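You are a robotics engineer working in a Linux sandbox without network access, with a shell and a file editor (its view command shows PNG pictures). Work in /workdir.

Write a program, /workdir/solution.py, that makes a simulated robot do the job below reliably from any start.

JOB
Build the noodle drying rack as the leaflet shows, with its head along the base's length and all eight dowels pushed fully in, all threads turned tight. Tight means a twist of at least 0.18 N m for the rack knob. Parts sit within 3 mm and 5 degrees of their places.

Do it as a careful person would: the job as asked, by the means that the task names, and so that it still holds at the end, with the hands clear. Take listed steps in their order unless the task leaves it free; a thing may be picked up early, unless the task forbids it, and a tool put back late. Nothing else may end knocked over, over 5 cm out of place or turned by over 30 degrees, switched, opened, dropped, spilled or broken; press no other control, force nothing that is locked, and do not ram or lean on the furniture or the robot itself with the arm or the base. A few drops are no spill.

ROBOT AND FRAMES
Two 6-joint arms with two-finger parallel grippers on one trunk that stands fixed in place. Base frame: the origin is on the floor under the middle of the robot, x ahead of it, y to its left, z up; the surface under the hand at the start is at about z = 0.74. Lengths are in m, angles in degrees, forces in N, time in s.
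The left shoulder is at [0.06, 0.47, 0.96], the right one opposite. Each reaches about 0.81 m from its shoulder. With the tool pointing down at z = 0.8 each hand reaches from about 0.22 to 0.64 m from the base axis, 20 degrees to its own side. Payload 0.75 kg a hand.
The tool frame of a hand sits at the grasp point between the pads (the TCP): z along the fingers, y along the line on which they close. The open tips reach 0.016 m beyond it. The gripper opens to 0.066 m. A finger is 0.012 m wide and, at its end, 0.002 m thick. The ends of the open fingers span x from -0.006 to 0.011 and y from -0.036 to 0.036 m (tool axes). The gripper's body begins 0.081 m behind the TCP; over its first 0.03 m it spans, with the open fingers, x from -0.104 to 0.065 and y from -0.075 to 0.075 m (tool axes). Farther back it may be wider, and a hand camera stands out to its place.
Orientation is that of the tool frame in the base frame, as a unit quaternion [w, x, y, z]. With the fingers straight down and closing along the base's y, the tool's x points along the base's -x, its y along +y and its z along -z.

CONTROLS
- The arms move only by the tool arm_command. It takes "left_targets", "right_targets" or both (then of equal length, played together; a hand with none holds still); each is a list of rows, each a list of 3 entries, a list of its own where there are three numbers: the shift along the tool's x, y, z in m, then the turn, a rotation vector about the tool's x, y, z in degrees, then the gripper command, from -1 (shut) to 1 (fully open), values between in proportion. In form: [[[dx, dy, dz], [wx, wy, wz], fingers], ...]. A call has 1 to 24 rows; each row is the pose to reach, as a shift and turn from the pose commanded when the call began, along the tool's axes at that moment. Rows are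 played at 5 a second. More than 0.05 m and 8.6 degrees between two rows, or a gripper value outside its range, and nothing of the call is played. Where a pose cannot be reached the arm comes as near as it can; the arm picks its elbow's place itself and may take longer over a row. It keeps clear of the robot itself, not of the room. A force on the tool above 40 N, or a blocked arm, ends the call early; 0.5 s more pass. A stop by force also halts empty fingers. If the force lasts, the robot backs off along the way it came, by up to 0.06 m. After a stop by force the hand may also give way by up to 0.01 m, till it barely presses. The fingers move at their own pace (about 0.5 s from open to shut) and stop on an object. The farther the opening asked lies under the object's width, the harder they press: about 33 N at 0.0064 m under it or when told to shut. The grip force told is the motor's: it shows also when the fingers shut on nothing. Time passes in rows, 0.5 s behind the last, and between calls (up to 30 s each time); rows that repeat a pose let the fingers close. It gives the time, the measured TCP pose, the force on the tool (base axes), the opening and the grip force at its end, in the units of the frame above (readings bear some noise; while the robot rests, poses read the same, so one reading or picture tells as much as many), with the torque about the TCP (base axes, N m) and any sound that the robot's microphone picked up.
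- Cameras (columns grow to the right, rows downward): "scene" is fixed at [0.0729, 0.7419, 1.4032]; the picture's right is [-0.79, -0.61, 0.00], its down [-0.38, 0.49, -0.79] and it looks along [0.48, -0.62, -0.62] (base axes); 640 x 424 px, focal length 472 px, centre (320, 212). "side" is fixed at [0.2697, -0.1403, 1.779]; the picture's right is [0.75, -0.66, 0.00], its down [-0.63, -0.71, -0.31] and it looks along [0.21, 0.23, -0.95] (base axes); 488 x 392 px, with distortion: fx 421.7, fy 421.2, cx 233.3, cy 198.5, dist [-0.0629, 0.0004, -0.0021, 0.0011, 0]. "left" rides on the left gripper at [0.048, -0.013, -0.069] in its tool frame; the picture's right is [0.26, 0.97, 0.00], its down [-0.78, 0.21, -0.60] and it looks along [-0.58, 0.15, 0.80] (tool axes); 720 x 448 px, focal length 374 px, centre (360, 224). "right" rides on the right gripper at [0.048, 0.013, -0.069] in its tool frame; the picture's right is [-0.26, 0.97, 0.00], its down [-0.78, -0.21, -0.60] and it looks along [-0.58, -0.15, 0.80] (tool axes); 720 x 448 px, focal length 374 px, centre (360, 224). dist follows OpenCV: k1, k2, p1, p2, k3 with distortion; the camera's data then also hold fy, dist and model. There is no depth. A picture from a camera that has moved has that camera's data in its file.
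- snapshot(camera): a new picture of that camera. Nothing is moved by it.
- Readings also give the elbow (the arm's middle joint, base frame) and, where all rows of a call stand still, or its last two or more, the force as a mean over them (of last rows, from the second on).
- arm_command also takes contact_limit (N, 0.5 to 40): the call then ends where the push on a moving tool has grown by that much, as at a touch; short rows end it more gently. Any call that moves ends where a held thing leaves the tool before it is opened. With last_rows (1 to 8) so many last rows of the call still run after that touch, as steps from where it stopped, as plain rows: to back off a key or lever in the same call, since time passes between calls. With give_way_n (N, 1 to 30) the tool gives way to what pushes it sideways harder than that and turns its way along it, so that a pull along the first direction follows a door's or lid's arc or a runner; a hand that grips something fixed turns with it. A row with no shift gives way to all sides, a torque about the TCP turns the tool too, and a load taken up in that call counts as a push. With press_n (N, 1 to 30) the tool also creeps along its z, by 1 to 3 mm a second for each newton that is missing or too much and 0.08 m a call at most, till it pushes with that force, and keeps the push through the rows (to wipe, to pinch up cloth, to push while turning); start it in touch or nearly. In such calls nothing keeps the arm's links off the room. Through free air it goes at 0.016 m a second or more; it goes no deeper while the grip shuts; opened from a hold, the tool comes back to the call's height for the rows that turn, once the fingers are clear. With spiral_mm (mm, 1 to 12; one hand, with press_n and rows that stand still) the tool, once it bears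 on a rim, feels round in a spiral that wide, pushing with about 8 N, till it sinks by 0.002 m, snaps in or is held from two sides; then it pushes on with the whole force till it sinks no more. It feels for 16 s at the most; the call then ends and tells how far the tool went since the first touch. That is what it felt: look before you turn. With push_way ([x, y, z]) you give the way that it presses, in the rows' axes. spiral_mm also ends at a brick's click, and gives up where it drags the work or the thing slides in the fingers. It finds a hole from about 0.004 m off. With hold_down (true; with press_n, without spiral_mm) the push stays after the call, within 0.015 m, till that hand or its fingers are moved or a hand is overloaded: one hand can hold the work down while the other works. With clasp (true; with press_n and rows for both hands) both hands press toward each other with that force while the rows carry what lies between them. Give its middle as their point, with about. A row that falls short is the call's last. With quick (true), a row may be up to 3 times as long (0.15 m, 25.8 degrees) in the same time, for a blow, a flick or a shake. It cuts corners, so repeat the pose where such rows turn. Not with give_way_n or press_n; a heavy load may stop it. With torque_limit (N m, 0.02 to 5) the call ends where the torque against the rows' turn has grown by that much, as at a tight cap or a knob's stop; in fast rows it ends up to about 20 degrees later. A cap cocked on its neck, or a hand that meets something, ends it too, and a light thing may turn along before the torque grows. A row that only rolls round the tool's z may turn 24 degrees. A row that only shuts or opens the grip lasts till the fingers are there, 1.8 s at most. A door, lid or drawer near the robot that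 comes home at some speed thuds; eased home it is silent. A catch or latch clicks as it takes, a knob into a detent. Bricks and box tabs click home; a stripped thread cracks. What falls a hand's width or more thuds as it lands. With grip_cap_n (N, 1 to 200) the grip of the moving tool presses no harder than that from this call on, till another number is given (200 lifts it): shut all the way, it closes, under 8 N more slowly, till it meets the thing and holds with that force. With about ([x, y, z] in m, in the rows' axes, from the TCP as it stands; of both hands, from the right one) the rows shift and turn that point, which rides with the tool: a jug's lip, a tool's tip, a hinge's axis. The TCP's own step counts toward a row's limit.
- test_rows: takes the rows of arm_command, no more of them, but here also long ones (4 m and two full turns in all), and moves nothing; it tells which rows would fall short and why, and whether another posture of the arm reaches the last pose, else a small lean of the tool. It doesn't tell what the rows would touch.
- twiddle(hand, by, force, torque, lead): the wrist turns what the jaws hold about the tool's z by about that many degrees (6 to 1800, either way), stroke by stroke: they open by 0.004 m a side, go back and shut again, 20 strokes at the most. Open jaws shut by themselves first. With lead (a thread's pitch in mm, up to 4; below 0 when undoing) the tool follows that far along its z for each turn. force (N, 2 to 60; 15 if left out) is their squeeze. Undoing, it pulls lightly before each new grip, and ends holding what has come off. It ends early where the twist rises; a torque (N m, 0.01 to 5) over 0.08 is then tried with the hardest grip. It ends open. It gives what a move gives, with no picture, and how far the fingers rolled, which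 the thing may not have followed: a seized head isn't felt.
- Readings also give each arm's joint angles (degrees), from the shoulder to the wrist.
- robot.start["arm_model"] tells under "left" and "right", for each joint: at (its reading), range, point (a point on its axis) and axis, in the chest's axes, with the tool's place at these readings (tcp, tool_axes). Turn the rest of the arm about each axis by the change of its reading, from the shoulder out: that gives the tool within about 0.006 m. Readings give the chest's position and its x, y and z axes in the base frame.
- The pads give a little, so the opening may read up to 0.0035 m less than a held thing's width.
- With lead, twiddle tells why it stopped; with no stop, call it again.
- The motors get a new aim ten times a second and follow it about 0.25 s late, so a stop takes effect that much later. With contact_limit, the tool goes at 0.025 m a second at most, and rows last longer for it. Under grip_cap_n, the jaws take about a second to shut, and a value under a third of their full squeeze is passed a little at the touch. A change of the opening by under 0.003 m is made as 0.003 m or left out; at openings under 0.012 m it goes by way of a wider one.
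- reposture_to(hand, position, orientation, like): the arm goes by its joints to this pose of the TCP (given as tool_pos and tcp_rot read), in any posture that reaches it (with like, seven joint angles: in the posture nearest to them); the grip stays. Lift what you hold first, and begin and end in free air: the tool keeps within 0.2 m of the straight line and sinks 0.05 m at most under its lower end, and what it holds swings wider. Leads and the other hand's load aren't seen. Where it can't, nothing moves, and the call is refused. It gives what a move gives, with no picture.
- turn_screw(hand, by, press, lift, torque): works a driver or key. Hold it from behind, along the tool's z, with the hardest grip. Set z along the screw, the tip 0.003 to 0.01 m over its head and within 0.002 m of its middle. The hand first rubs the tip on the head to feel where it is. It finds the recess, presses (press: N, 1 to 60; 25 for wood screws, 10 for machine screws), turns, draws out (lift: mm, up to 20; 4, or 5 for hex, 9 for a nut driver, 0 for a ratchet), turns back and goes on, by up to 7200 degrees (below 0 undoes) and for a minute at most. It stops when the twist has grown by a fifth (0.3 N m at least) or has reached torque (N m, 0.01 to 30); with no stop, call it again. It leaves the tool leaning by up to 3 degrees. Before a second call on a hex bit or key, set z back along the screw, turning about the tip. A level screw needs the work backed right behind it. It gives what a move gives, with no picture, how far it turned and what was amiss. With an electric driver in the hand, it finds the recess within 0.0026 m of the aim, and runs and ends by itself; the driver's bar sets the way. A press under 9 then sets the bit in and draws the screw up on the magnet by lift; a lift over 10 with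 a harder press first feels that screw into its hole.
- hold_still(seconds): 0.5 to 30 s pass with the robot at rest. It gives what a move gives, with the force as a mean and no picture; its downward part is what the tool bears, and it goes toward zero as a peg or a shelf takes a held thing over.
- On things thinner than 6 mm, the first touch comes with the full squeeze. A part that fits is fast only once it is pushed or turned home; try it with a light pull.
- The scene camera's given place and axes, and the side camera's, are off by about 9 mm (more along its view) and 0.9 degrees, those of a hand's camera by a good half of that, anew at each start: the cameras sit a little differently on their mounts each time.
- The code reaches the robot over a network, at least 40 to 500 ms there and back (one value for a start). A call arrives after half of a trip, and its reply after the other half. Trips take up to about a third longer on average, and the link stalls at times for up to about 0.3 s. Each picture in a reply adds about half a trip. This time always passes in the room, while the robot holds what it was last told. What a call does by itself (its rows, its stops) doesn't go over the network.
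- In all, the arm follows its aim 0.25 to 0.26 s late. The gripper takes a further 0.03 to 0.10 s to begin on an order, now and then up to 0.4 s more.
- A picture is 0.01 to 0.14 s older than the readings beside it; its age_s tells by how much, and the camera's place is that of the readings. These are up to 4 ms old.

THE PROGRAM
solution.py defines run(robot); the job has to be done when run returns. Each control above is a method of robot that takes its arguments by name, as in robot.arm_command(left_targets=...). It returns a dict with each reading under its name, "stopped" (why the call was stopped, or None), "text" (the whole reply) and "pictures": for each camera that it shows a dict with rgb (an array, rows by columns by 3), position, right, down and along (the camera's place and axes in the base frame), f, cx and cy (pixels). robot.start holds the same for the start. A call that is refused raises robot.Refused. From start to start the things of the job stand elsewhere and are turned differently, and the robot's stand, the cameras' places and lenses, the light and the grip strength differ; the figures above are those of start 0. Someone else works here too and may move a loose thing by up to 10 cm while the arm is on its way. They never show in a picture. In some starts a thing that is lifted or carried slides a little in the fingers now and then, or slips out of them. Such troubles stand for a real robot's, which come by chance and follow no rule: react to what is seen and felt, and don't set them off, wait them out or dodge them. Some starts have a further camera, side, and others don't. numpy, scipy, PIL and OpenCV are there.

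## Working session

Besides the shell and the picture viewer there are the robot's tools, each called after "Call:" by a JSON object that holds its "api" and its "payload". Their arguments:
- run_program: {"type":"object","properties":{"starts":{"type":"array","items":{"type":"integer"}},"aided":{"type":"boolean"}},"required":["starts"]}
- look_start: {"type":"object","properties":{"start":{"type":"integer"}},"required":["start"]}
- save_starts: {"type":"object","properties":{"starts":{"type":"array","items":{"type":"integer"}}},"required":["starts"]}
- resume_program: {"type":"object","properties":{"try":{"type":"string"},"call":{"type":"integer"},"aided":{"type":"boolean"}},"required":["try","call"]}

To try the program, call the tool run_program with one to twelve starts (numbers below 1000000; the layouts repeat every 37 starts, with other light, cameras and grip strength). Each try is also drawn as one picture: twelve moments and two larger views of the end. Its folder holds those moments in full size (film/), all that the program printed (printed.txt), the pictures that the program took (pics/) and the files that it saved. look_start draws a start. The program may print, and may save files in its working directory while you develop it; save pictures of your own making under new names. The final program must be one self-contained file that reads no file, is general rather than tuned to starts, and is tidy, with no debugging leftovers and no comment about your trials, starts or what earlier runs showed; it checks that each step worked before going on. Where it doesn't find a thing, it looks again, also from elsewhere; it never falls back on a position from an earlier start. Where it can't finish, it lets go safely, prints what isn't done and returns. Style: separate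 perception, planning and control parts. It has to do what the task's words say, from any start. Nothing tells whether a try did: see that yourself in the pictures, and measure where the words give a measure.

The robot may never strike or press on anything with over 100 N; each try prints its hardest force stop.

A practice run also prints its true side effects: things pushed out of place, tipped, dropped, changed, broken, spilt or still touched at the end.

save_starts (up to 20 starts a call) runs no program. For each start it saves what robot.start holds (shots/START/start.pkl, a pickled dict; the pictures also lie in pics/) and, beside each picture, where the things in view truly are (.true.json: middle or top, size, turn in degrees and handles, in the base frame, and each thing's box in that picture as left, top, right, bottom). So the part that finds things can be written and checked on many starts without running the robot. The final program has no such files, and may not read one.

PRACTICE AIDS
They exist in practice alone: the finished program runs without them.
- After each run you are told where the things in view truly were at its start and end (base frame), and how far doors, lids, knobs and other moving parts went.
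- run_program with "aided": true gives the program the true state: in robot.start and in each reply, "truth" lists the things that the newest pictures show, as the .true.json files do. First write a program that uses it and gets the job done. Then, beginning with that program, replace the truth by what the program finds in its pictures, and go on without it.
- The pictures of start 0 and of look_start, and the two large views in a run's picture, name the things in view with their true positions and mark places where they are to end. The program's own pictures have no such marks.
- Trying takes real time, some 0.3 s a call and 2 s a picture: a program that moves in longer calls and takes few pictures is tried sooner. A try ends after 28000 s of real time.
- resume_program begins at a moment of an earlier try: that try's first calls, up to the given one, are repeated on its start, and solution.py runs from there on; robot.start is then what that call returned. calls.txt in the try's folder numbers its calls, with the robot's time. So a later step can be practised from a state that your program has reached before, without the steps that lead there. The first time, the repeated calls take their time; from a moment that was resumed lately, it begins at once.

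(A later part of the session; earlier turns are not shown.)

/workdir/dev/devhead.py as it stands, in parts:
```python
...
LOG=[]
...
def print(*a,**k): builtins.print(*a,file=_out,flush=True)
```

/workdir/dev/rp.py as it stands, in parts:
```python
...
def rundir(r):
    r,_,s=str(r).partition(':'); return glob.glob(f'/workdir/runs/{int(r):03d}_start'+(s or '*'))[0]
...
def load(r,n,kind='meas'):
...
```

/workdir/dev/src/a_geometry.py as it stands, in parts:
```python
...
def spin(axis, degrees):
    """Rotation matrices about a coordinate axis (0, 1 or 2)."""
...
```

```bash
cd /workdir/dev; sed -n 129,200p /workdir/runs/045_start48/out.txt | cut -c1-260; cat > t57.py <<'E'
from rp import *
r=sys.argv[1]; st0,LOG=pickle.load(open(rundir(r)+'/log.pkl','rb'))
for i,(name,a,rep) in enumerate(LOG):
    if i<int(sys.argv[2]) or name!='snapshot' or 'truth' not in rep: continue
    T=rep['truth']; h=[x for x in T if x['name']=='rack head' and x['centre'][2]>.9]
    if not h: continue
    R=spin(2,h[0]['yaw']); out=[]
    for x in T:
        if x['name']=='dowel' and abs(x['centre'][2]-.953)<.01:
            p=1000*(np.array(x['centre'])-h[0]['centre'])@R
            if abs(p[0])<100: out.append((int(np.sign(p[0])),round(p[1]),round(abs(p[0]),1).item(),round(p[2])))
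    print(i+1,a['camera'][0],h[0]['centre'],h[0]['yaw'],sorted(out))
E
python t57.py 45:48 500
```

```text
== 11 dowel 1 into the right side call 510 t=1226.1 real 1097
   [514] measure dowel 61/61x11/11 d=[-1.4 -2.5  1.8] 0.1deg dowel rest 38/47x22/24 d=[-0.8  0.1 -0.2] 0.1deg
   [519] measure dowel 65/65x10/10 d=[-0.3 -1.9  0.1] 0.1deg
   [522] measure dowel 68/68x8/8 d=[-0.  -1.1 -0.2] 0.1deg
   [510-524] take dowel right cost 0.6 gap 0.0108
   [528] DROP at [ 0.38 -0.29  0.96] [([0.493, -0.313, 0.764], -95.0, 9), ([0.533, -0.317, 0.764], -95.0, 9), ([0.571, -0.32, 0.764], -95.0, 9), ([0.442, -0.287, 0.764], -75.0, 73)]
dowel 1 into the right side: dropped on purpose
   [535] find_missing: still {} [('dowel', 0.445, -0.283, 0.767, 105)]
   [538] measure dowel 63/63x10/10 d=[-1.  -2.6  0.9] 0.2deg dowel rest 51/60x26/31 d=[-0.7 -0.3  0.1] 0.2deg
   [540] measure dowel 68/68x9/9 d=[-0.2 -1.4 -0.4] 0.1deg
   [543] measure dowel 53/53x7/7 d=[-0.3 -1.1 -1.1] 0.1deg
   [535-545] take dowel right cost 0.2 gap 0.0103
   [551] measure head 100/123x58/61 d=[ 0.2 -0.7 -1. ] 0.2deg dowel 101/103x20/20 d=[-0.8  1.4 -2.3] 0.7deg relerr [ 1.3 -1.3 -0.5]
   [545-551] present [44.02  0.93]
   [554] measure head 94/127x49/72 d=[0.1 1.1 1.3] 0.3deg
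   [561-562] advance want 18 got [17.    0.52]
   [571] press 16.8 | 3:3.8 3:8.1 3:13.9 3:17.1 3:17.1 6:17.2 9:16.9 12:17.3 12:17.2 | drift [1.3 2.7 0.7]
   [578] measure head 185/187x102/103 d=[-0.5  1.6 -0.3] 0.3deg
   [574-578] check_dowel True 0.6
== 12 dowel 2 into the right side call 578 t=1383.5 real 1236
   [580] measure dowel 59/62x7/10 d=[-1.7 -3.4  0. ] 0.3deg dowel rest 64/71x27/34 d=[ 0.1  0.4 -0.2] 0.1deg
   [582] measure dowel 56/58x1/1 d=[-0.1 -1.5 -0.2] 0.1deg
   [584] measure dowel 40/40x0/0 d=[-0.  -1.3 -0.6] 0.2deg
   [578-586] take dowel right cost 0.3 gap 0.0103
   [591] measure head 167/184x94/107 d=[ 0.2 -0.6  0.3] 0.6deg dowel 61/65x10/10 d=[-1.   1.5 -0.7] 0.1deg relerr [0.1 0.8 0.2]
   [586-591] present [42.41  1.12]
   [593] measure head 94/96x30/31 d=[0.1 1.  0.5] 0.1deg
   [601-602] advance want 18 got [17.69  0.28]
   [611] press 18.1 | 3:4.2 3:8.7 3:15.4 3:20.0 3:20.0 6:20.1 9:19.9 12:20.0 12:19.8 | drift [2.4 3.2 1.4]
   [618] measure head 158/180x84/105 d=[-0.3  0.5 -0.7] 0.6deg
   [614-618] check_dowel True 0.0
== 13 dowel 3 into the right side call 618 t=1473.8 real 1319
   [620] measure dowel 15/19x0/0 d=[ 0.9  0.1 -0.4] 0.1deg
   [623] measure dowel 18/20x1/1 d=[-0.3  0.9 -0.7] 0.1deg
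   [626] measure dowel 16/19x0/0 d=[ 0.2 -0.1 -2.1] 0.1deg
   [618-628] take dowel right cost 0.5 gap 0.0103
   [633] measure head 99/154x41/83 d=[  5.1 -15.8   0.5] 1.2deg dowel 78/81x11/11 d=[ 0.2 -0.1 -3.1] 0.4deg relerr [ 0.3 -0.7 -1.2]
   [628-633] present [28.36  5.94]
   [635] measure head 109/112x48/51 d=[ 1.5 -2.2  0.6] 0.2deg
   [645-646] advance want 18 got [21.14  0.99]
   [653] press 21.2 | 3:0.7 6:1.2 9:17.9 9:22.2 9:22.5 12:22.3 12:22.5 | drift [1.8 2.8 1.9]
   [660] measure head 93/104x48/58 d=[ 1.3 -2.5 -0.4] 0.3deg
   [656-660] check_dowel True 0.0
== 14 dowel 4 into the right side call 660 t=1565.5 real 1403
   [662] measure dowel 65/65x11/11 d=[-0.5 -2.1  1.4] 0.3deg dowel rest 63/81x29/42 d=[-0.5 -0.7  0.3] 0.6deg relerr [ 0.9  3.3 -2.4]
   [664] measure dowel 67/67x9/9 d=[-0.2 -0.6 -0.7] 0.1deg
   [666] measure dowel 55/55x7/7 d=[-0.4 -1.3 -1. ] 0.1deg
   [660-668] take dowel right cost 0.0 gap 0.0108
   TEXT 669 ['heard: thud']
   [672] DROP at [ 0.56 -0.24  0.95] [([0.468, -0.267, 0.764], -116.0, 14)]
dowel 4 into the right side: dropped on purpose
   [680] find_missing: still {} [('dowel', 0.473, -0.264, 0.763, 64)]
   [682] measure dowel 32/41x0/0 d=[ 0.9 -1.9  2. ] 0.2deg
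   [684] measure dowel 39/48x7/8 d=[-0.1 -1.3  0.3] 0.1deg
   [686] measure dowel 37/46x2/2 d=[-0.  -0.4  0.3] 0.2deg
   [680-688] take dowel right cost 3.1 gap 0.0108
   [680-695] set_aside dowel [ 0.6  -0.48  0.75]
   [697] measure dowel 60/62x11/11 d=[-1.4 -0.7  1.2] 0.1deg
   [699] measure dowel 64/65x10/10 d=[-0.8 -0.7  0.7] 0.0deg
   [702] measure dowel 55/67x10/10 d=[-0.6 -0.3  0.1] 0.1deg
   [695-704] take dowel right cost 3.3 gap 0.0108
   [709] measure head 86/111x50/71 d=[-0.2 -1.2 -0.5] 0.6deg dowel 92/94x10/10 d=[-0.2 -0.2 -2.1] 0.5deg relerr [ 0.  -0.9 -1.2]
   [704-709] present [44.34  2.01]
   [711] measure head 71/84x29/40 d=[0.  1.5 1.5] 0.7deg
   [717-718] advance want 18 got [20.22  1.48]
   [726] press 20.2 | 3:6.1 3:13.3 3:21.2 3:21.6 6:21.5 9:21.8 12:21.7 12:21.7 | drift [2.  3.8 1.3]
   [733] measure head 86/92x45/51 d=[-0.2  1.7  0.3] 0.6deg
   [729-733] check_dowel True 0.4
== 15 the hands clear call 733 t=1736.5 real 1545
The rack is built.
510 l [0.396, -0.144, 0.955] 117.0 [(1, -86, 83.0, -2), (1, -37, 83.4, -2), (1, 36, 82.6, -2), (1, 87, 81.6, -2)]
514 r [0.396, -0.144, 0.955] 117.0 [(1, -86, 83.0, -2), (1, -37, 83.4, -2), (1, 36, 82.6, -2), (1, 87, 81.6, -2)]
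519 r [0.396, -0.144, 0.955] 117.0 [(1, -86, 83.0, -2), (1, -37, 83.4, -2), (1, 36, 82.6, -2), (1, 87, 81.6, -2)]
522 r [0.396, -0.144, 0.955] 117.0 [(1, -86, 83.0, -2), (1, -37, 83.4, -2), (1, 36, 82.6, -2), (1, 87, 81.6, -2)]
528 s [0.396, -0.144, 0.955] 117.0 [(1, -86, 83.0, -2), (1, -37, 83.4, -2), (1, 36, 82.6, -2), (1, 87, 81.6, -2)]
530 r [0.396, -0.144, 0.955] 117.0 [(1, -86, 83.0, -2), (1, -37, 83.4, -2), (1, 36, 82.6, -2), (1, 87, 81.6, -2)]
533 r [0.396, -0.144, 0.955] 117.0 [(1, -86, 83.0, -2), (1, -37, 83.4, -2), (1, 36, 82.6, -2), (1, 87, 81.6, -2)]
535 r [0.396, -0.144, 0.955] 117.0 [(1, -86, 83.0, -2), (1, -37, 83.4, -2), (1, 36, 82.6, -2), (1, 87, 81.6, -2)]
538 r [0.396, -0.144, 0.955] 117.0 [(1, -86, 83.0, -2), (1, -37, 83.4, -2), (1, 36, 82.6, -2), (1, 87, 81.6, -2)]
540 r [0.396, -0.144, 0.955] 117.0 [(1, -86, 83.0, -2), (1, -37, 83.4, -2), (1, 36, 82.6, -2), (1, 87, 81.6, -2)]
543 r [0.396, -0.144, 0.955] 117.0 [(1, -86, 83.0, -2), (1, -37, 83.4, -2), (1, 36, 82.6, -2), (1, 87, 81.6, -2)]
547 r [0.396, -0.144, 0.955] 117.0 [(1, -86, 83.0, -2), (1, -37, 83.4, -2), (1, 36, 82.6, -2), (1, 87, 81.6, -2)]
551 l [0.396, -0.144, 0.955] 117.0 [(1, -86, 83.0, -2), (1, -37, 83.4, -2), (1, 36, 82.6, -2), (1, 87, 81.6, -2)]
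554 l [0.396, -0.144, 0.955] 117.0 [(1, -86, 83.0, -2), (1, -37, 83.4, -2), (1, 36, 82.6, -2), (1, 87, 81.6, -2)]
578 r [0.396, -0.144, 0.955] 118.0 [(-1, 89, 82.8, -2), (1, -87, 81.9, -2), (1, -37, 83.2, -2), (1, 35, 83.2, -2), (1, 87, 83.6, -2)]
580 r [0.396, -0.144, 0.955] 118.0 [(-1, 89, 82.8, -2), (1, -87, 81.9, -2), (1, -37, 83.2, -2), (1, 35, 83.2, -2), (1, 87, 83.6, -2)]
582 r [0.396, -0.144, 0.955] 118.0 [(-1, 89, 82.8, -2), (1, -87, 81.9, -2), (1, -37, 83.2, -2), (1, 35, 83.2, -2), (1, 87, 83.6, -2)]
584 r [0.396, -0.144, 0.955] 118.0 [(-1, 89, 82.8, -2), (1, -87, 81.9, -2), (1, -37, 83.2, -2), (1, 35, 83.2, -2), (1, 87, 83.6, -2)]
588 r [0.396, -0.144, 0.955] 118.0 [(-1, 89, 82.8, -2), (1, -87, 81.9, -2), (1, -37, 83.2, -2), (1, 35, 83.2, -2), (1, 87, 83.6, -2)]
591 l [0.396, -0.144, 0.955] 118.0 [(-1, 89, 82.8, -2), (1, -87, 81.9, -2), (1, -37, 83.2, -2), (1, 35, 83.2, -2), (1, 87, 83.6, -2)]
593 l [0.396, -0.144, 0.955] 118.0 [(-1, 89, 82.8, -2), (1, -87, 81.9, -2), (1, -37, 83.2, -2), (1, 35, 83.2, -2), (1, 87, 83.6, -2)]
618 r [0.396, -0.144, 0.955] 118.0 [(-1, 37, 83.6, -2), (-1, 86, 83.3, -2), (1, -86, 83.3, -2), (1, -37, 83.2, -2), (1, 36, 82.8, -2), (1, 87, 82.7, -2)]
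620 r [0.396, -0.144, 0.955] 118.0 [(-1, 37, 83.6, -2), (-1, 86, 83.3, -2), (1, -86, 83.3, -2), (1, -37, 83.2, -2), (1, 36, 82.8, -2), (1, 87, 82.7, -2)]
623 r [0.396, -0.144, 0.955] 118.0 [(-1, 37, 83.6, -2), (-1, 86, 83.3, -2), (1, -86, 83.3, -2), (1, -37, 83.2, -2), (1, 36, 82.8, -2), (1, 87, 82.7, -2)]
626 r [0.396, -0.144, 0.955] 118.0 [(-1, 34, 83.7, -2), (-1, 86, 83.3, -2), (1, -86, 83.3, -2), (1, -37, 83.2, -2), (1, 36, 82.8, -2), (1, 87, 82.7, -2)]
630 r [0.402, -0.163, 0.955] 117.0 [(-1, 35, 83.4, -2), (-1, 90, 88.8, -3), (1, -89, 83.9, -2), (1, -37, 83.4, -2), (1, 35, 83.0, -2), (1, 87, 84.7, -2)]
633 l [0.402, -0.163, 0.955] 117.0 [(-1, 35, 83.4, -2), (-1, 90, 88.8, -3), (1, -89, 83.9, -2), (1, -37, 83.4, -2), (1, 35, 83.0, -2), (1, 87, 84.7, -2)]
635 l [0.402, -0.163, 0.955] 117.0 [(-1, 35, 83.4, -2), (-1, 90, 88.8, -3), (1, -89, 83.9, -2), (1, -37, 83.4, -2), (1, 35, 83.0, -2), (1, 87, 84.7, -2)]
660 r [0.402, -0.163, 0.955] 117.0 [(-1, -36, 83.5, -2), (-1, 35, 83.4, -2), (-1, 91, 88.3, -3), (1, -89, 82.5, -2), (1, -37, 83.4, -2), (1, 34, 83.4, -2), (1, 86, 85.2, -2)]
662 r [0.402, -0.163, 0.955] 117.0 [(-1, -36, 83.5, -2), (-1, 35, 83.4, -2), (-1, 91, 88.3, -3), (1, -89, 82.5, -2), (1, -37, 83.4, -2), (1, 34, 83.4, -2), (1, 86, 85.2, -2)]
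664 r [0.402, -0.163, 0.955] 117.0 [(-1, -36, 83.5, -2), (-1, 35, 83.4, -2), (-1, 91, 88.3, -3), (1, -89, 82.5, -2), (1, -37, 83.4, -2), (1, 34, 83.4, -2), (1, 86, 85.2, -2)]
666 r [0.402, -0.163, 0.955] 117.0 [(-1, -36, 83.5, -2), (-1, 35, 83.4, -2), (-1, 91, 88.3, -3), (1, -89, 82.5, -2), (1, -37, 83.4, -2), (1, 34, 83.4, -2), (1, 86, 85.2, -2)]
672 s [0.402, -0.163, 0.955] 117.0 [(-1, -36, 83.5, -2), (-1, 35, 83.4, -2), (-1, 91, 88.3, -3), (1, -89, 82.5, -2), (1, -37, 83.4, -2), (1, 34, 83.4, -2), (1, 86, 85.2, -2)]
675 r [0.402, -0.163, 0.955] 117.0 [(-1, -34, 83.4, -2), (-1, 36, 82.9, -2), (-1, 91, 88.3, -3), (1, -89, 82.5, -2), (1, -38, 82.9, -2), (1, 34, 83.4, -2), (1, 86, 85.2, -2)]
678 r [0.402, -0.163, 0.955] 117.0 [(-1, -34, 83.4, -2), (-1, 36, 82.9, -2), (-1, 91, 88.3, -3), (1, -89, 82.5, -2), (1, -38, 82.9, -2), (1, 34, 83.4, -2), (1, 86, 85.2, -2)]
680 r [0.402, -0.163, 0.955] 117.0 [(-1, -34, 83.4, -2), (-1, 36, 82.9, -2), (-1, 91, 88.3, -3), (1, -89, 82.5, -2), (1, -38, 82.9, -2), (1, 34, 83.4, -2), (1, 86, 85.2, -2)]
682 r [0.402, -0.163, 0.955] 117.0 [(-1, -34, 83.4, -2), (-1, 36, 82.9, -2), (-1, 91, 88.3, -3), (1, -89, 82.5, -2), (1, -38, 82.9, -2), (1, 34, 83.4, -2), (1, 86, 85.2, -2)]
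684 r [0.402, -0.163, 0.955] 117.0 [(-1, -34, 83.4, -2), (-1, 36, 82.9, -2), (-1, 91, 88.3, -3), (1, -89, 82.5, -2), (1, -38, 82.9, -2), (1, 34, 83.4, -2), (1, 86, 85.2, -2)]
686 r [0.402, -0.163, 0.955] 117.0 [(-1, -34, 83.4, -2), (-1, 36, 82.9, -2), (-1, 91, 88.3, -3), (1, -89, 82.5, -2), (1, -38, 82.9, -2), (1, 34, 83.4, -2), (1, 86, 85.2, -2)]
697 r [0.402, -0.163, 0.955] 117.0 [(-1, -34, 83.4, -2), (-1, 36, 82.9, -2), (-1, 91, 88.3, -3), (1, -89, 82.5, -2), (1, -38, 82.9, -2), (1, 34, 83.4, -2), (1, 86, 85.2, -2)]
699 r [0.402, -0.163, 0.955] 117.0 [(-1, -34, 83.4, -2), (-1, 36, 82.9, -2), (-1, 91, 88.3, -3), (1, -89, 82.5, -2), (1, -38, 82.9, -2), (1, 34, 83.4, -2), (1, 86, 85.2, -2)]
702 r [0.402, -0.163, 0.955] 117.0 [(-1, -34, 83.4, -2), (-1, 36, 82.9, -2), (-1, 91, 88.3, -3), (1, -89, 82.5, -2), (1, -38, 82.9, -2), (1, 34, 83.4, -2), (1, 86, 85.2, -2)]
706 r [0.402, -0.163, 0.955] 117.0 [(-1, -34, 83.4, -2), (-1, 36, 82.9, -2), (-1, 91, 88.3, -3), (1, -89, 82.5, -2), (1, -38, 82.9, -2), (1, 34, 83.4, -2), (1, 86, 85.2, -2)]
709 l [0.402, -0.163, 0.955] 117.0 [(-1, -34, 83.4, -2), (-1, 36, 82.9, -2), (-1, 91, 88.3, -3), (1, -89, 82.5, -2), (1, -38, 82.9, -2), (1, 34, 83.4, -2), (1, 86, 85.2, -2)]
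711 l [0.402, -0.163, 0.955] 117.0 [(-1, -34, 83.4, -2), (-1, 36, 82.9, -2), (-1, 91, 88.3, -3), (1, -89, 82.5, -2), (1, -38, 82.9, -2), (1, 34, 83.4, -2), (1, 86, 85.2, -2)]
733 r [0.402, -0.163, 0.955] 117.0 [(-1, -89, 82.5, -2), (-1, -36, 83.5, -2), (-1, 35, 83.4, -2), (-1, 90, 88.8, -3), (1, -89, 83.9, -2), (1, -37, 83.4, -2), (1, 35, 83.0, -2), (1, 87, 84.7, -2)]
```

```bash
cd /workdir/dev; cat src/e_planning.py
```

```text
# ================================================================================ planning

class Kinematics:
    """A six-joint arm with a spherical wrist, measured from the robot's arm model."""
    USED = [0, 1, 3, 4, 5, 6]
    STRAIGHTEST_ELBOW = 19.0

    def __init__(self, start, side):
        model = start['arm_model'][side]
        chest = np.array(start['chest position'])
        points = np.array(model['point'])[self.USED] + chest
        upper = points[2] - points[1]
        self.shoulder = points[1]
        self.sense = np.sign(model['axis'][0][2])
        self.upper, self.fore = norm(upper), norm(points[4] - points[2])
        self.hand = norm(np.array(model['tcp']) + chest - points[4])
        ahead = spin(2, self.sense * model['at'][0]) @ EX
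        self.crank = np.degrees(np.arctan2(upper @ ahead, upper[2])) - model['at'][1]
        self.limits = np.array(model['range'], float)[self.USED]
        self.limits[2] = self.STRAIGHTEST_ELBOW, 150.0

    def chain(self, q):
        """The tool's pose, the elbow and the wrist."""
        q = np.moveaxis(np.asarray(q, float), -1, 0)
        waist = spin(2, self.sense * q[0])
        elbow = self.shoulder + self.upper * (waist @ spin(1, q[1] + self.crank))[..., 2]
        R = waist @ spin(1, q[1] + q[2])
        wrist = elbow + self.fore * R[..., 2]
        R = R @ spin(2, self.sense * q[3]) @ spin(1, q[4]) @ spin(2, self.sense * q[5])
        return pose(R, wrist + self.hand * R[..., 2]), elbow, wrist

    def forward(self, q):
        return self.chain(q)[0]

    def inverse(self, T, near=np.zeros(6)):
        """Joint angles for tool poses, with the wrist turned as `near` has it. For a pose that
        is too far the arm is stretched straight, which lies outside the limits."""
        w = T[..., :3, 3] - self.hand * T[..., :3, 2] - self.shoulder
        cosine = np.clip((dot(w, w) - self.upper ** 2 - self.fore ** 2) / (2 * self.upper * self.fore), -1, 1)
        bend = np.arccos(cosine)
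        lift = np.arctan2(norm(w[..., :2]), w[..., 2]) - np.arctan2(
            self.fore * np.sin(bend), self.upper + self.fore * cosine)
        M = np.swapaxes(spin(2, bearing(w)) @ spin(1, np.degrees(lift + bend)), -1, -2) @ T[..., :3, :3]
        twist = wrap(self.sense * bearing(M[..., :2, 2]) - near[3])
        flip = np.abs(twist) > 90
        roll = self.sense * bearing(M[..., 2, :2] * [-1, 1]) + 180 * flip
        return np.stack([self.sense * bearing(w), np.degrees(lift) - self.crank, np.degrees(bend) + self.crank,
                         near[3] + wrap(twist, 180), angle_between(M[..., 2], EZ) * np.where(flip, -1, 1),
                         near[5] + wrap(roll - near[5])], -1)

    def room(self, q):
        """Degrees left to the nearest joint limit."""
        return np.minimum(q - self.limits[:, 0], self.limits[:, 1] - q).min(-1)

    def strain(self, q):
        """A cost that grows toward a stretched elbow, a straight wrist and the joint limits."""
        room = self.room(q)
        short = [(50 - q[..., 2]) / 15, (22 - np.abs(q[..., 4])) / 10, (15 - room) / 10,
                 (np.abs(q[..., 3]) - 60) / 20, (np.abs(q[..., 5]) - 110) / 50]
        return np.where(room > 2, (np.maximum(short, 0) ** 2).sum(0), np.inf)

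    def jacobian(self, q):
        """The TCP's shift and turn (six columns) for a degree of each joint (six rows)."""
        return difference(self.forward(q + 0.01 * np.eye(6)), self.forward(q)) / 0.01

    def overhang(self, q):
        """A measure of the weight that the shoulder bears."""
        T, elbow, wrist = self.chain(q)
        out = spin(2, self.sense * q[0]) @ EX
        return (0.85 * elbow + 0.95 * wrist + 0.45 * T[:3, 3] - 2.25 * self.shoulder) @ out

    def balls(self, q, carried):
        """The centres and radii of spheres that cover the arm and the spheres that its tool carries."""
        T, elbow, wrist = self.chain(q)
        links = [self.shoulder + (elbow - self.shoulder) * s for s in (0.6, 0.8, 1)]
        links += [elbow + (wrist - elbow) * s for s in (0.17, 0.34, 0.51, 0.68, 0.85)]
        radii = np.r_[[0.065] * 3, [0.045] * 5, carried[:, 3]]
        return np.concatenate([np.stack(links, -2), apply(T, carried[:, :3])], -2), radii


DECK = ((-0.5, -0.7, 0.0), (0.19, 0.7, 0.85))
PILLAR = ((-0.5, -0.2, 0.0), (0.0, 0.2, 2.0))
SIDE_BOUNDS = [((-1, 0.73, 0), (2, 2, 2)), ((-1, -2, 0), (2, -0.73, 2))]


class Clearance:
    """Tells for joint angles how far an arm, with its load, stays from everything else."""
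    FAR = 0.045

    def __init__(self, arm, world, gap=None, loaded=True, alone=False):
        self.kin = arm.kin
        self.carried = self.cover(arm, world, gap, loaded)
        boxes = [(np.eye(4), box) for box in (DECK, PILLAR, *SIDE_BOUNDS, *world.keep_out())]
        boxes += [(inv(thing.T), box) for thing in world.things if thing.holder is None for box in thing.shape.boxes]
        self.frames = np.array([frame for frame, _ in boxes])
        corners = np.array([box for _, box in boxes], float)
        self.centres, self.halves = corners.mean(1), (corners[:, 1] - corners[:, 0]) / 2
        outlines = apply(inv(self.frames), self.centres[:, None] + SIGNS * self.halves[:, None])
        self.lows, self.highs = outlines.min(1), outlines.max(1)
        other = world.other(arm)
        self.other = None if alone else other.kin.balls(other.joints(), self.cover(other, world, None, True))

    @staticmethod
    def cover(arm, world, gap, loaded):
        balls = [hand_balls(arm.gap() if gap is None else gap, arm.side)]
        for thing in world.things:
            if loaded and thing.holder is arm:
                load = thing.shape.balls()
                balls.append(np.c_[apply(thing.local, load[:, :3]), load[:, 3]])
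        return np.vstack(balls)

    def lowest(self, q):
        centres, radii = self.kin.balls(np.array(q), self.carried)
        return (centres[..., 2] - radii).min()

    def __call__(self, q, floor=TABLE_Z):
        centres, radii = self.kin.balls(np.atleast_2d(q), self.carried)
        free = np.minimum(centres[..., 2] - floor - radii, self.FAR)
        reach = radii[:, None] + self.FAR
        near = ((centres.min(0) - reach < self.highs[:, None]) & (centres.max(0) + reach > self.lows[:, None])).all(-1)
        for k in np.flatnonzero(near.any(1)):
            beyond = np.abs(apply(self.frames[k], centres[:, near[k]]) - self.centres[k]) - self.halves[k]
            apart = norm(np.maximum(beyond, 0)) + np.minimum(beyond.max(-1), 0)
            free[:, near[k]] = np.minimum(free[:, near[k]], apart - radii[near[k]])
        if self.other is not None:
            points, (others, sizes) = centres.reshape(-1, 3), self.other
            squared = dot(points, points)[:, None] - 2 * points @ others.T + dot(others, others)
            apart = (np.sqrt(np.maximum(squared, 0)) - sizes).min(1) - 0.012
            free = np.minimum(free, apart.reshape(free.shape) - radii)
        return free.min(-1)


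def rate(arm, poses, clearance=None, least=0.002, wanted=0.01):
    """A cost for each tool pose; infinite where the arm cannot take it or would touch something."""
    q = arm.kin.inverse(poses.reshape(-1, 4, 4))
    cost = arm.kin.strain(q - arm.offsets)
    usable = np.flatnonzero(np.isfinite(cost)) if clearance else []
    for i in range(0, len(usable), 200):
        k = usable[i:i + 200]
        free = clearance(q[k])
        cost[k] += np.where(free < least, np.inf, 2 * np.maximum(wanted - free, 0) / (wanted - least))
    return cost.reshape(poses.shape[:-2])


SWEEP_PER_DEGREE = np.radians([0.75, 0.75, 0.5, 0.22, 0.28, 0.13])


def ways_out(arm, q):
    """Postures in which the tool has been drawn back, raised, or both."""
    tool = arm.kin.forward(q)
    behind = unit(tool[:3, 2] * (1, 1, 0) - tool[:3, 0] * (1, 1, 0))
    back, up = grid((0, 0.05, 0.11), (0, 0.05, 0.11, 0.2))
    return arm.kin.inverse(shifted(tool, np.outer(up, EZ) - np.outer(back, behind))[1:], q)


def plan_route(arm, clearance, goal):
    """Corner postures of a free way to the goal, found in a lazily checked road map. It stays
    above the height of loose things, since they may have been moved."""
    start, wanted = arm.joints(), 0.025
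    floor = np.clip(clearance.lowest([start, goal]) - 0.012, TABLE_Z, TABLE_Z + 0.03)
    ends = clearance([start, goal], floor) - 0.003

    def free(q):
        near_ends = [end + 0.08 * norm((q - at) * SWEEP_PER_DEGREE) for end, at in zip(ends, (start, goal))]
        return clearance(q, floor) > np.minimum(np.minimum(*near_ends), wanted)

    def passable(a, b):
        return free(np.linspace(a, b, int(norm((b - a) * SWEEP_PER_DEGREE) / 0.012) + 2)).all()

    if passable(start, goal):
        return [goal]
    random = np.random.default_rng(0)
    exits = np.vstack([ways_out(arm, start), ways_out(arm, goal), park_posture(arm)])
    for count, wanted in ((30, wanted), (200, wanted), (300, wanted / 2)):
        between = start + (goal - start) * np.clip(random.uniform(-0.3, 1.3, (count, 1)), 0, 1)
        nodes = np.vstack([exits, between + random.uniform(0.1, 1.2, (count, 1)) * random.normal(
            (0, -12, 0, 0, 0, 0), (18, 15, 20, 15, 20, 15), (count, 6))])
        nodes = np.vstack([start, goal, nodes[(arm.kin.room(nodes - arm.offsets) > 3) & free(nodes)]])
        lengths = norm((nodes[:, None] - nodes) * SWEEP_PER_DEGREE) + 0.05
        checked = set()
        for _ in range(100 + count):
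            before = dijkstra(lengths, indices=1, return_predecessors=True)[1]
            if before[0] < 0:
                break
            way = [0]
            while way[-1] != 1:
                way.append(before[way[-1]])
            for a, b in zip(way, way[1:]):
                if (a, b) not in checked and not passable(nodes[a], nodes[b]):
                    lengths[[node for node in (a, b) if node > 1]] += 0.03
                    lengths[a, b] = lengths[b, a] = np.inf
                    break
                checked.add((a, b))
            else:
                return list(nodes[way[1:]])
    raise NoPlan(f'the {arm.side} arm finds no free way')


def park_posture(arm):
    return np.array([arm.kin.sense * np.sign(arm.kin.shoulder[1]) * 8, -25, 105, 0, 85, 0])


def view_poses(arm, centre, heading, dip, distance, angle, lean):
    """Tool poses from which the hand's camera sees a point, `angle` off the fingers' direction."""
    R = hand_axes(heading, 90 - dip - angle, lean)
    sight = unit(spin(1, -angle) @ EZ - 8 * arm.mount[1, 3] * EY)
    offset = sight * np.asarray(distance)[..., None] + arm.mount[:3, 3]
    return pose(R, centre - (R @ offset[..., None])[..., 0])


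def plan_overviews(arm, world, centre, count, taken=()):
    """Postures that look at a point of the table and differ, as much as they can, from one
    another and from those already taken."""
    poses = view_poses(arm, centre, *grid(np.arange(-100, 101, 20), (40, 55, 70, 85), (0.3, 0.35, 0.4),
                                          (24, 30), (-25, 0, 25)))
    q = arm.kin.inverse(poses[rate(arm, poses, Clearance(arm, world, FULL_GAP), 0.03, 0.04) < 1.5])
    if not len(q):
        return []

    def apart(others):
        return norm((q - np.array(others)[:, None]) / (0.5, 0.7, 1, 1, 1, 2))

    chosen = [] if len(taken) else [q[apart(q).mean(0).argmin()]]
    while len(chosen) < count:
        chosen.append(q[apart([*taken, *chosen]).min(0).argmax()])
    order = [arm.joints()]
    while chosen:
        order.append(chosen.pop(norm((np.array(chosen) - order[-1]) * SWEEP_PER_DEGREE).argmin()))
    return order[1:]


def plan_close_view(arm, world, centre, subjects, across, distance=0.18):
    """A posture from which the hand's camera sees much of the subjects around a point, looking as
    squarely as it can across the given directions. The first subject should stand out from what
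    is behind it, which it does not before the leaflet's drawings or before its own kind of wood."""
    poses = view_poses(arm, centre, *grid(np.arange(-135, 136, 15), (15, 25, 35, 50, 65, 80),
                                          distance * np.array([1, 1.25, 1.6]), (22,), (-20, 0, 20)))
    cameras, q = poses @ arm.mount, arm.kin.inverse(poses)
    sights = centre - cameras[:, :3, 3]
    along = (unit(sights) @ np.transpose(across)) ** 2
    cost = (rate(arm, poses) + 3 * along.sum(1) + 5 * (along > 0.88).any(1) + 2 * norm(sights) / distance
            + 1.5 * norm((q - arm.joints()) * SWEEP_PER_DEGREE))
    clearance, fingers, marks = Clearance(arm, world, FULL_GAP), hand_shape(FULL_GAP), []
    far = [thing for thing in world.things if norm(thing.T[:3, 3] - centre) > 0.25 and thing.shape is not LEAFLET]
    for subject in subjects:
        points = apply(subject.T, subject.shape.edges[:, :3])
        points = points[norm(points - centre) < 0.1]
        marks.append((points[::1 + len(points) // 30], world.scenery([subject, *far]) + world.other(arm).hand(),
                      (OTHER, subject.shape.material) if subject is subjects[0] else ()))
    rated = [(np.inf, 0)]
    for i in np.argsort(cost)[:np.isfinite(cost).sum()]:
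        if cost[i] > min(rated)[0] - 1 and len(rated) > 5:
            break
        free, eye = clearance(q[i])[0], cameras[i, :3, 3]
        if free > 0.015:
            total = cost[i] + max(0.04 - free, 0) / 0.025
            for points, scene, confusing in marks:
                local = apply(inv(cameras[i]), points)
                reached, met = cast(scene + [(fingers, poses[i])], eye, unit(points - eye))
                shown = (np.abs(local[:, :2]) < local[:, 2:] * (0.9, 0.56)).all(1) & (reached > norm(points - eye))
                total += 7 * (1 - shown.mean()) ** 2 + 4 * (np.isin(met, confusing) | ~shown).mean() * len(confusing) / 2
            rated.append((total, i))
    for _, i in sorted(rated[1:])[:5]:
        with suppress(NoPlan):
            plan_route(arm, clearance, q[i])
            return q[i]
    raise NoPlan(f'the {arm.side} hand finds no place to look from')


STAND_OFF, LIFT = 0.08, 0.06 * EZ
Grasp = namedtuple('Grasp', 'cost arm thing grip turn hold')


def hold_costs(arm, grip, poses, away, world=None):
    """The cost of each hold (last axis) on a part at each of the poses: for coming with open
    fingers, for holding it there and for taking it `away`. Without a world, only reach counts."""
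    tools = poses[..., None, :, :] @ grip.holds
    near, far = world and Clearance(arm, world, grip.opening, False, True), world and Clearance(
        arm, world, FULL_GAP, False, True)
    return (rate(arm, tools, near, 0.001, 0.006) + 0.3 * rate(arm, backed(tools, STAND_OFF), far, 0.008, 0.02)
            + 0.5 * rate(arm, shifted(tools, away)))


def pick_costs(arm, thing, world, grips=GRIPS):
    """The cost of each of a thing's turns (rows) with each hold (columns)."""
    grip = grips[thing.shape]
    rolled = angle_between(grip.alike[:, :3, 2], EZ) / 40 if thing.shape is DOWEL else np.zeros(len(grip.alike))
    return hold_costs(arm, grip, thing.T @ grip.alike, LIFT, world) + grip.costs + rolled[:, None] ** 2
< truncated lines 289-302 >
...st arm and hold for bringing a thing to a seat."""
    grasps, grip = [], GRIPS[thing.shape]
    for arm in world.arms:
        cost = pick_costs(arm, thing, world) + seating_costs(arm, seat, world)
        i, j = np.unravel_index(cost.argmin(), cost.shape)
        grasps.append(Grasp(cost[i, j], arm, thing, grip, grip.alike[i], grip.holds[j]))
    best = min(grasps, key=lambda grasp: grasp.cost)
    if best.cost == np.inf:
        raise NoPlan(f'no arm can both take the {thing.name} and fit it')
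    return best


def fetching_cost(world, dowel, seat):
    """For taking a dowel with the arm that fits it, else by way of a free spot."""
    own, other = sorted(world.arms, key=lambda arm: arm.side not in seat.sides)
    for toll, arm, grips in ((0, own, GRIPS), (15, other, GRIPS), (40, own, ROUGH_GRIPS), (40, other, ROUGH_GRIPS)):
        cost = pick_costs(arm, dowel, world, grips).min()
        if cost < 15 + toll:
            return toll + cost
    return 100


def plan_dowels(world, seats):
    """Shares out the loose dowels among seats that are filled in this order: each fitted dowel
    stands in the way of later picks. Gives the whole cost and the dowel for the first seat."""
    dowels, costs = world.loose(DOWEL), []
    for i, seat in enumerate(seats):
        then = world.imagined(extra=[Thing(DOWEL, earlier.place()) for earlier in seats[:i]])
        costs.append([fetching_cost(then, dowel, seat) for dowel in dowels])
    costs = np.array(costs)
    costs[0, costs[0] == 100] = 1000
    rows, columns = linear_sum_assignment(costs)
    return costs[rows, columns].sum(), dowels[columns[0]]


def plan_turn(world, thing, seat):
    """The turn in its seat that suits the arm best for a thing as it is held."""
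    arm, tools = thing.holder, seat.place() @ seat.alike @ inv(thing.local)
    clearance = Clearance(arm, world, GRIPS[thing.shape].opening, False, True)
    cost = rate(arm, np.array([tools, backed(tools, 0.05), shifted(tools, -seat.hover * seat.way)]),
                clearance, 0.0, 0.006).sum(0)
    if thing.shape is DOWEL:
        cost += (np.abs(tools[:, 2, 1]) / 0.3) ** 2
    if cost.min() == np.inf or arm.side not in seat.sides:
        raise NoPlan(f'the {thing.name} cannot be fitted as it is held')
    return seat.alike[cost.argmin()]


def gaps(shape, poses, things):
    """How far a shape at each pose (rows) stays from each thing (columns)."""
    low, high = np.min(shape.boxes, (0, 1)), np.max(shape.boxes, (0, 1))
    out = np.full((len(poses), len(things)), np.inf)
    for j, thing in enumerate(things):
        balls = thing.shape.balls()
        centres = apply(thing.T, balls[:, :3])
        low_lying = centres[:, 2] < TABLE_Z + 0.06
        if low_lying.any():
            local = apply(inv(poses), centres[low_lying])[..., :2]
            beyond = np.maximum(np.maximum(low[:2] - local, local - high[:2]), 0)
            out[:, j] = (norm(beyond) - balls[low_lying, 3]).min(1)
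    return out


def upright_turns(grip):
    return grip.alike[grip.alike[:, 2, 2] > 0.999]


def rate_spots(world, thing, spots, seat, reserved=()):
    """Those of some poses on the table that are free for a thing, each with a cost for the lack of
    room and for taking the thing on to its seat. `reserved` stand for space to be kept free."""
    grip = GRIPS[thing.shape]
    room = gaps(thing.shape, spots, world.imagined([thing], reserved).things).min(1)
    usable = (room > 0.02) & (world.overhang(thing.shape, spots) < -0.01)
    spots, cost = spots[usable], np.maximum(0.06 - room[usable], 0) / 0.02
    if seat:
        cost += np.min([(hold_costs(arm, grip, spots[:, None] @ upright_turns(grip), LIFT).min(1)
                         + grip.costs + seating_costs(arm, seat)).min(1) for arm in world.arms], 0)
    return spots, cost


def plan_spot(world, thing, seat=None, reserved=()):
    """A grasp on a thing and a free spot for it on the table, from which it can be taken to its
    seat. A thing that is held keeps its hold; a light one may be taken by a rough hold. As the
    fingertips reach below a held dowel, that is let go just above the table."""
    shape = thing.shape
    z = TABLE_Z + MIDDLE_HEIGHT[shape] + (0.009 if shape is DOWEL and thing.holder else 0)
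    grips = ROUGH_GRIPS if shape is not HEAD and least_pick_cost(world, thing) == np.inf else GRIPS
    grip, upright = grips[shape], upright_turns(grips[shape])
    x, y, yaw = grid(np.arange(0.3, 0.62, 0.025), np.arange(-0.48, 0.49, 0.03),
                     {KNOB: [0], POST: np.arange(0, 360, 30)}.get(shape, np.arange(0, 180, 30)))
    spots, onward = rate_spots(world, thing, level(x, y, z, yaw), seat, reserved)
    onward += norm(spots[:, :2, 3] - thing.T[:2, 3])
    options = []
    for arm in [thing.holder] if thing.holder else world.arms:
        if thing.holder:
            picking, holds = np.zeros((1, 1)), inv(thing.local)[None]
            placing = rate(arm, spots[:, None, None] @ upright[:, None] @ holds)
        else:
            picking, holds = pick_costs(arm, thing, world, grips), grip.holds
            placing = hold_costs(arm, grip, spots[:, None] @ upright, LIFT)
        cost = onward[:, None, None] + placing + picking.min(0)
        for i, k, j in zip(*np.unravel_index(np.argsort(cost, None)[:200], cost.shape)):
            options.append((Grasp(cost[i, k, j], arm, thing, grip, grip.alike[picking[:, j].argmin()], holds[j]),
                            spots[i] @ upright[k]))
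    clearances = {arm: Clearance(arm, world.imagined([thing]), grip.opening, False, True) for arm in world.arms}
    for grasp, spot in sorted(options, key=lambda option: option[0].cost):
        tools = np.array([spot @ grasp.hold, backed(spot @ grasp.hold, STAND_OFF)])
        if np.isfinite(grasp.cost + rate(grasp.arm, tools, clearances[grasp.arm], 0.001).sum()):
            return grasp, spot
    raise NoPlan(f'the {thing.name} cannot be taken to a free spot')


def over_knob(arm, head, tilt=0.0):
    """The tool pointing down round the knob, its tips just clear of the head, its roll at zero."""
    tips = apply(head, 0.021 * EZ)
    return backed(pose(hand_axes(bearing(tips - arm.kin.shoulder), tilt), tips), 0.016)


def before_knob(arm, head):
    return backed(over_knob(arm, head, 12), 0.045)


def twisting_cost(arm, head, margin=0.0):
    tool = over_knob(arm, head)
    return rate(arm, shifted(tool, margin * unit(tool[..., :3, 3] - arm.kin.shoulder)))


BACKING_OPENING = 0.026
BACKING_TILTS, BACKING_LEANS = grid((38, 31), (0, -10, 10))


def backing_poses(seat):
    """Tool poses that set the fingertips on the head on either side of the hole opposite a seat."""
    R = hand_axes(0, BACKING_TILTS, BACKING_LEANS)
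    opposite = seat.place() @ pose(spin(2, 180), (DOWEL_HALF - HOLE_DEPTH + 2 * HEAD_HALF_WIDTH, 0, 0))
    return opposite[..., None, :, :] @ pose(R, -R @ (-0.004, 0, 0.016))


def plan_backing(world, arm, seat):
    """Which of the backing poses suits the arm best."""
    poses = shifted(backing_poses(seat), 0.004 * seat.way)
    clearance = Clearance(arm, world, BACKING_OPENING)
    cost = rate(arm, np.array([poses, backed(poses, 0.04)]), clearance, -0.002, 0.003).sum(0)
    cost += np.abs(BACKING_LEANS) / 30 + (38 - BACKING_TILTS) / 20
    if cost.min() == np.inf:
        raise NoPlan(f'the {arm.side} hand cannot hold the head against the push')
    return cost.argmin()


def station_costs(world, stations):
    """How hard it is for the arms to build the rest of the rack with the base at each pose."""
    head = Thing(HEAD, stations @ POST_ON_BASE @ HEAD_ON_POST)
    cost = 1.5 * np.min([twisting_cost(arm, head.T, 0.008) for arm in world.arms], 0)
    for part in world.loose(HEAD):
        cost += np.min([(hold_costs(arm, GRIPS[HEAD], head.T[:, None] @ HALF_TURNS, 0.06 * EZ).min(1)
                         + np.minimum(pick_costs(arm, part, world).min(0), 3)).min(1) for arm in world.arms], 0)
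    for (face, arm), along in product(zip((1, -1), world.arms), HOLES_ALONG_HEAD[::3]):
        seat = dowel_seat(head, face, along)
        tools = np.array([seat.place(), seat.place(seat.hover + 0.03)]) @ GRIPS[DOWEL].holds[0]
        cost += 0.3 * rate(arm, tools).sum(0) + 0.5 * rate(world.other(arm), backing_poses(seat)).min(1)
    return cost


def finished_rack(base):
    head = Thing(HEAD, base @ POST_ON_BASE @ HEAD_ON_POST)
    return [Thing(BASE, base), Thing(POST, base @ POST_ON_BASE), head] + [
        Thing(DOWEL, dowel_seat(head, face, along).place()) for face, along in product((1, -1), HOLES_ALONG_HEAD)]


def slides(start, goal):
    """Ways for a thing over the table: it turns all along, late or early."""
    s = np.linspace(0, 1, 17)
    shift, turn = goal[:3, 3] - start[:3, 3], wrap(yaw_of(goal) - yaw_of(start), 180)
    for whole in [turn] + [turn - 180 * np.sign(turn)] * bool(abs(turn) > 60):
        for moved, turned in ((s, s), (1 - (1 - s) ** 2, s ** 2), (1 - (1 - s) ** 4, s ** 4), (s ** 2, 1 - (1 - s) ** 2)):
            yield level(*(start[:3, 3] + np.outer(moved, shift)).T, yaw_of(start) + whole * turned)


def plan_slide(world, handle, grip, way):
    """The grasp on a handle that takes it farthest along a way, and that part of the way."""
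    best = np.inf, None, 0
    for arm in world.arms:
        tools = way[:, None, None] @ grip.alike[:, None] @ grip.holds
        around = Clearance(arm, world.imagined(world.group(handle)), grip.opening, False, True)
        along = rate(arm, tools, around, 0.008, 0.02)
        along[1:][np.abs(np.diff(arm.kin.inverse(tools), axis=0)).max(-1) > 40] = np.inf
        cost = (hold_costs(arm, grip, handle.T @ grip.alike, 0 * EZ, world) + grip.costs + np.maximum.accumulate(along)
                + 0.3 * rate(arm, backed(tools, 0.06)) + 12 * np.linspace(1, 0, len(way))[:, None, None])
        cost[:-1] += 1
        k, i, j = np.unravel_index(cost.argmin(), cost.shape)
        if cost[k, i, j] < best[0] and k > 0:
            best = cost[k, i, j], Grasp(cost[k, i, j], arm, handle, grip, grip.alike[i], grip.holds[j]), k
    return best[1], way[:best[2] + 1]


def plan_base_slide(world, way):
    return plan_slide(world, world.one(POST), POST_AS_HANDLE, way @ POST_ON_BASE)


def plan_pull(world, thing, seat):
    """For a thing that no hand can lift where it lies: a rough grasp, and a way over the table to
    where one can."""
    around, steps = world.imagined([thing]), np.arange(-0.18, 0.181, 0.02)
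    x, y, yaw = grid(thing.T[0, 3] + steps, thing.T[1, 3] + steps, yaw_of(thing.T) + np.arange(-60, 61, 15))
    goals, cost = rate_spots(world, thing, level(x, y, thing.T[2, 3], yaw), seat)
    cost += norm(difference(goals, thing.T) / np.repeat((0.06, 30), 3))
    allowed = np.minimum(gaps(thing.shape, thing.T[None], around.things)[0] - 0.002, 0.006)
    for goal in goals[np.argsort(cost)[:150]]:
        ways = [way for way in slides(thing.T, goal) if (gaps(thing.shape, way, around.things) > allowed).all()]
        there = Thing(thing.shape, goal)
        if ways and least_pick_cost(around.imagined(extra=[there]), there) < np.inf:
            grasp, way = plan_slide(world, thing, ROUGH_GRIPS[thing.shape], ways[0])
            if len(way) == len(ways[0]):
                return grasp, way
    raise NoPlan(f'no hand can get at the {thing.name}')


def relay_cost(world, head, station, margin):
    """With the base within a margin of a pose: the cost of passing the head from one arm to the
    other by a free spot, if no arm can both take it and fit it."""
    base, post = finished_rack(station)[:2]
    then, seat = world.imagined(world.fitted, [base, post]), head_seat(post)
    with suppress(NoPlan):
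        plan_grasp(then, head, seat)
        return 0
    with suppress(NoPlan):
        grasp, _ = plan_spot(then, head, seat, [Thing(BASE, shifted(station, margin * n)) for n in ring(EZ, 4)])
        return min(0.2 * grasp.cost, 10)
    return 20


def plan_station(world, reluctance):
    """A way for the base to a pose where the arms can finish the rack, and the parts that lie in
    that way. The way is None if a move would not gain more than the reluctance."""
    base = world.one(BASE)
    x, y, yaw = grid(np.arange(0.35, 0.5, 0.01), np.arange(-0.14, 0.141, 0.014), np.arange(-45, 46, 9))
    here = level(*base.T[:3, 3], yaw_of(base.T))
    stations = np.concatenate([here[None], level(x, y, here[2, 3], yaw)])
    movable, fixed = world.loose(HEAD, KNOB), world.loose(DOWEL, REST, LEAFLET)
    allowed = np.minimum(gaps(BASE, here[None], fixed)[0] - 0.004, 0.012)
    over_edge = world.overhang(BASE, here[None])[0]
    reached = np.array([least_pick_cost(world, part) < np.inf for part in movable])
    margins, tolls = np.where(reached, 0.022, 0.0), np.where(reached, 0.6, 3.0)

    def crowding(poses):
        room = gaps(BASE, poses, fixed)
        blocked = (room < allowed).any(1) | (world.overhang(BASE, poses) > max(over_edge + 0.004, 0.012))
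        return np.where(blocked, np.inf, np.maximum(0.03 - room.min(1), 0) / 0.02)

    def hindering(poses):
        return gaps(BASE, poses, movable) < margins

    costs = station_costs(world, stations) + crowding(stations)
    costs[0] += 200 * max(over_edge - 0.012, 0)
    costs[1:] += reluctance + np.abs(wrap(yaw - yaw_of(here), 180)) / 90
    costs[1:] += np.interp(world.overhang(BASE, stations[1:]), (-0.005, 0.005), (0, 1), right=np.inf)
    for mishap in turns(2, (-5, 5)):
        costs[1:] += 0.15 * np.minimum(station_costs(world, stations[1:] @ mishap), 15)
    bound = costs + np.r_[0, hindering(stations[1:]) @ tolls]
    best = np.inf, None, []
    for i in np.argsort(bound)[:40]:
        if bound[i] >= best[0] - 0.2:
            break
        built = world.imagined(world.fitted + movable, finished_rack(stations[i]))
        nearest = sorted(world.loose(DOWEL), key=lambda dowel: norm(dowel.T[:3, 3] - stations[i, :3, 3]))[:2]
        cost = costs[i] + sum(0.3 * min(15, least_pick_cost(built, dowel)) for dowel in nearest)
        for part, stays in zip(movable, reached & ~(hindering(stations[i:i + 1])[0] & (i > 0))):
            if part.shape is HEAD and stays and cost < best[0]:
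                cost += relay_cost(world, part, stations[i], 0.015 * (i > 0))
        if i == 0:
            best = min(best, (cost, None, []), key=lambda option: option[0])
            continue
        for way in sorted(slides(here, stations[i]), key=lambda way: crowding(way).max())[:2]:
            hits = hindering(way[1:]).any(0)
            in_the_way = [part for part, hit in zip(movable, hits) if hit]
            total = cost + 0.5 * crowding(way).max() + hits @ tolls
            grasp = total < best[0] and plan_base_slide(world.imagined(in_the_way), way)[0]
            if grasp and total + 0.2 * grasp.cost < best[0]:
                best = total + 0.2 * grasp.cost, way, in_the_way
    if best[0] == np.inf:
        raise NoPlan('there is no place for the base where the arms can finish the rack')
    return best[1:]
```

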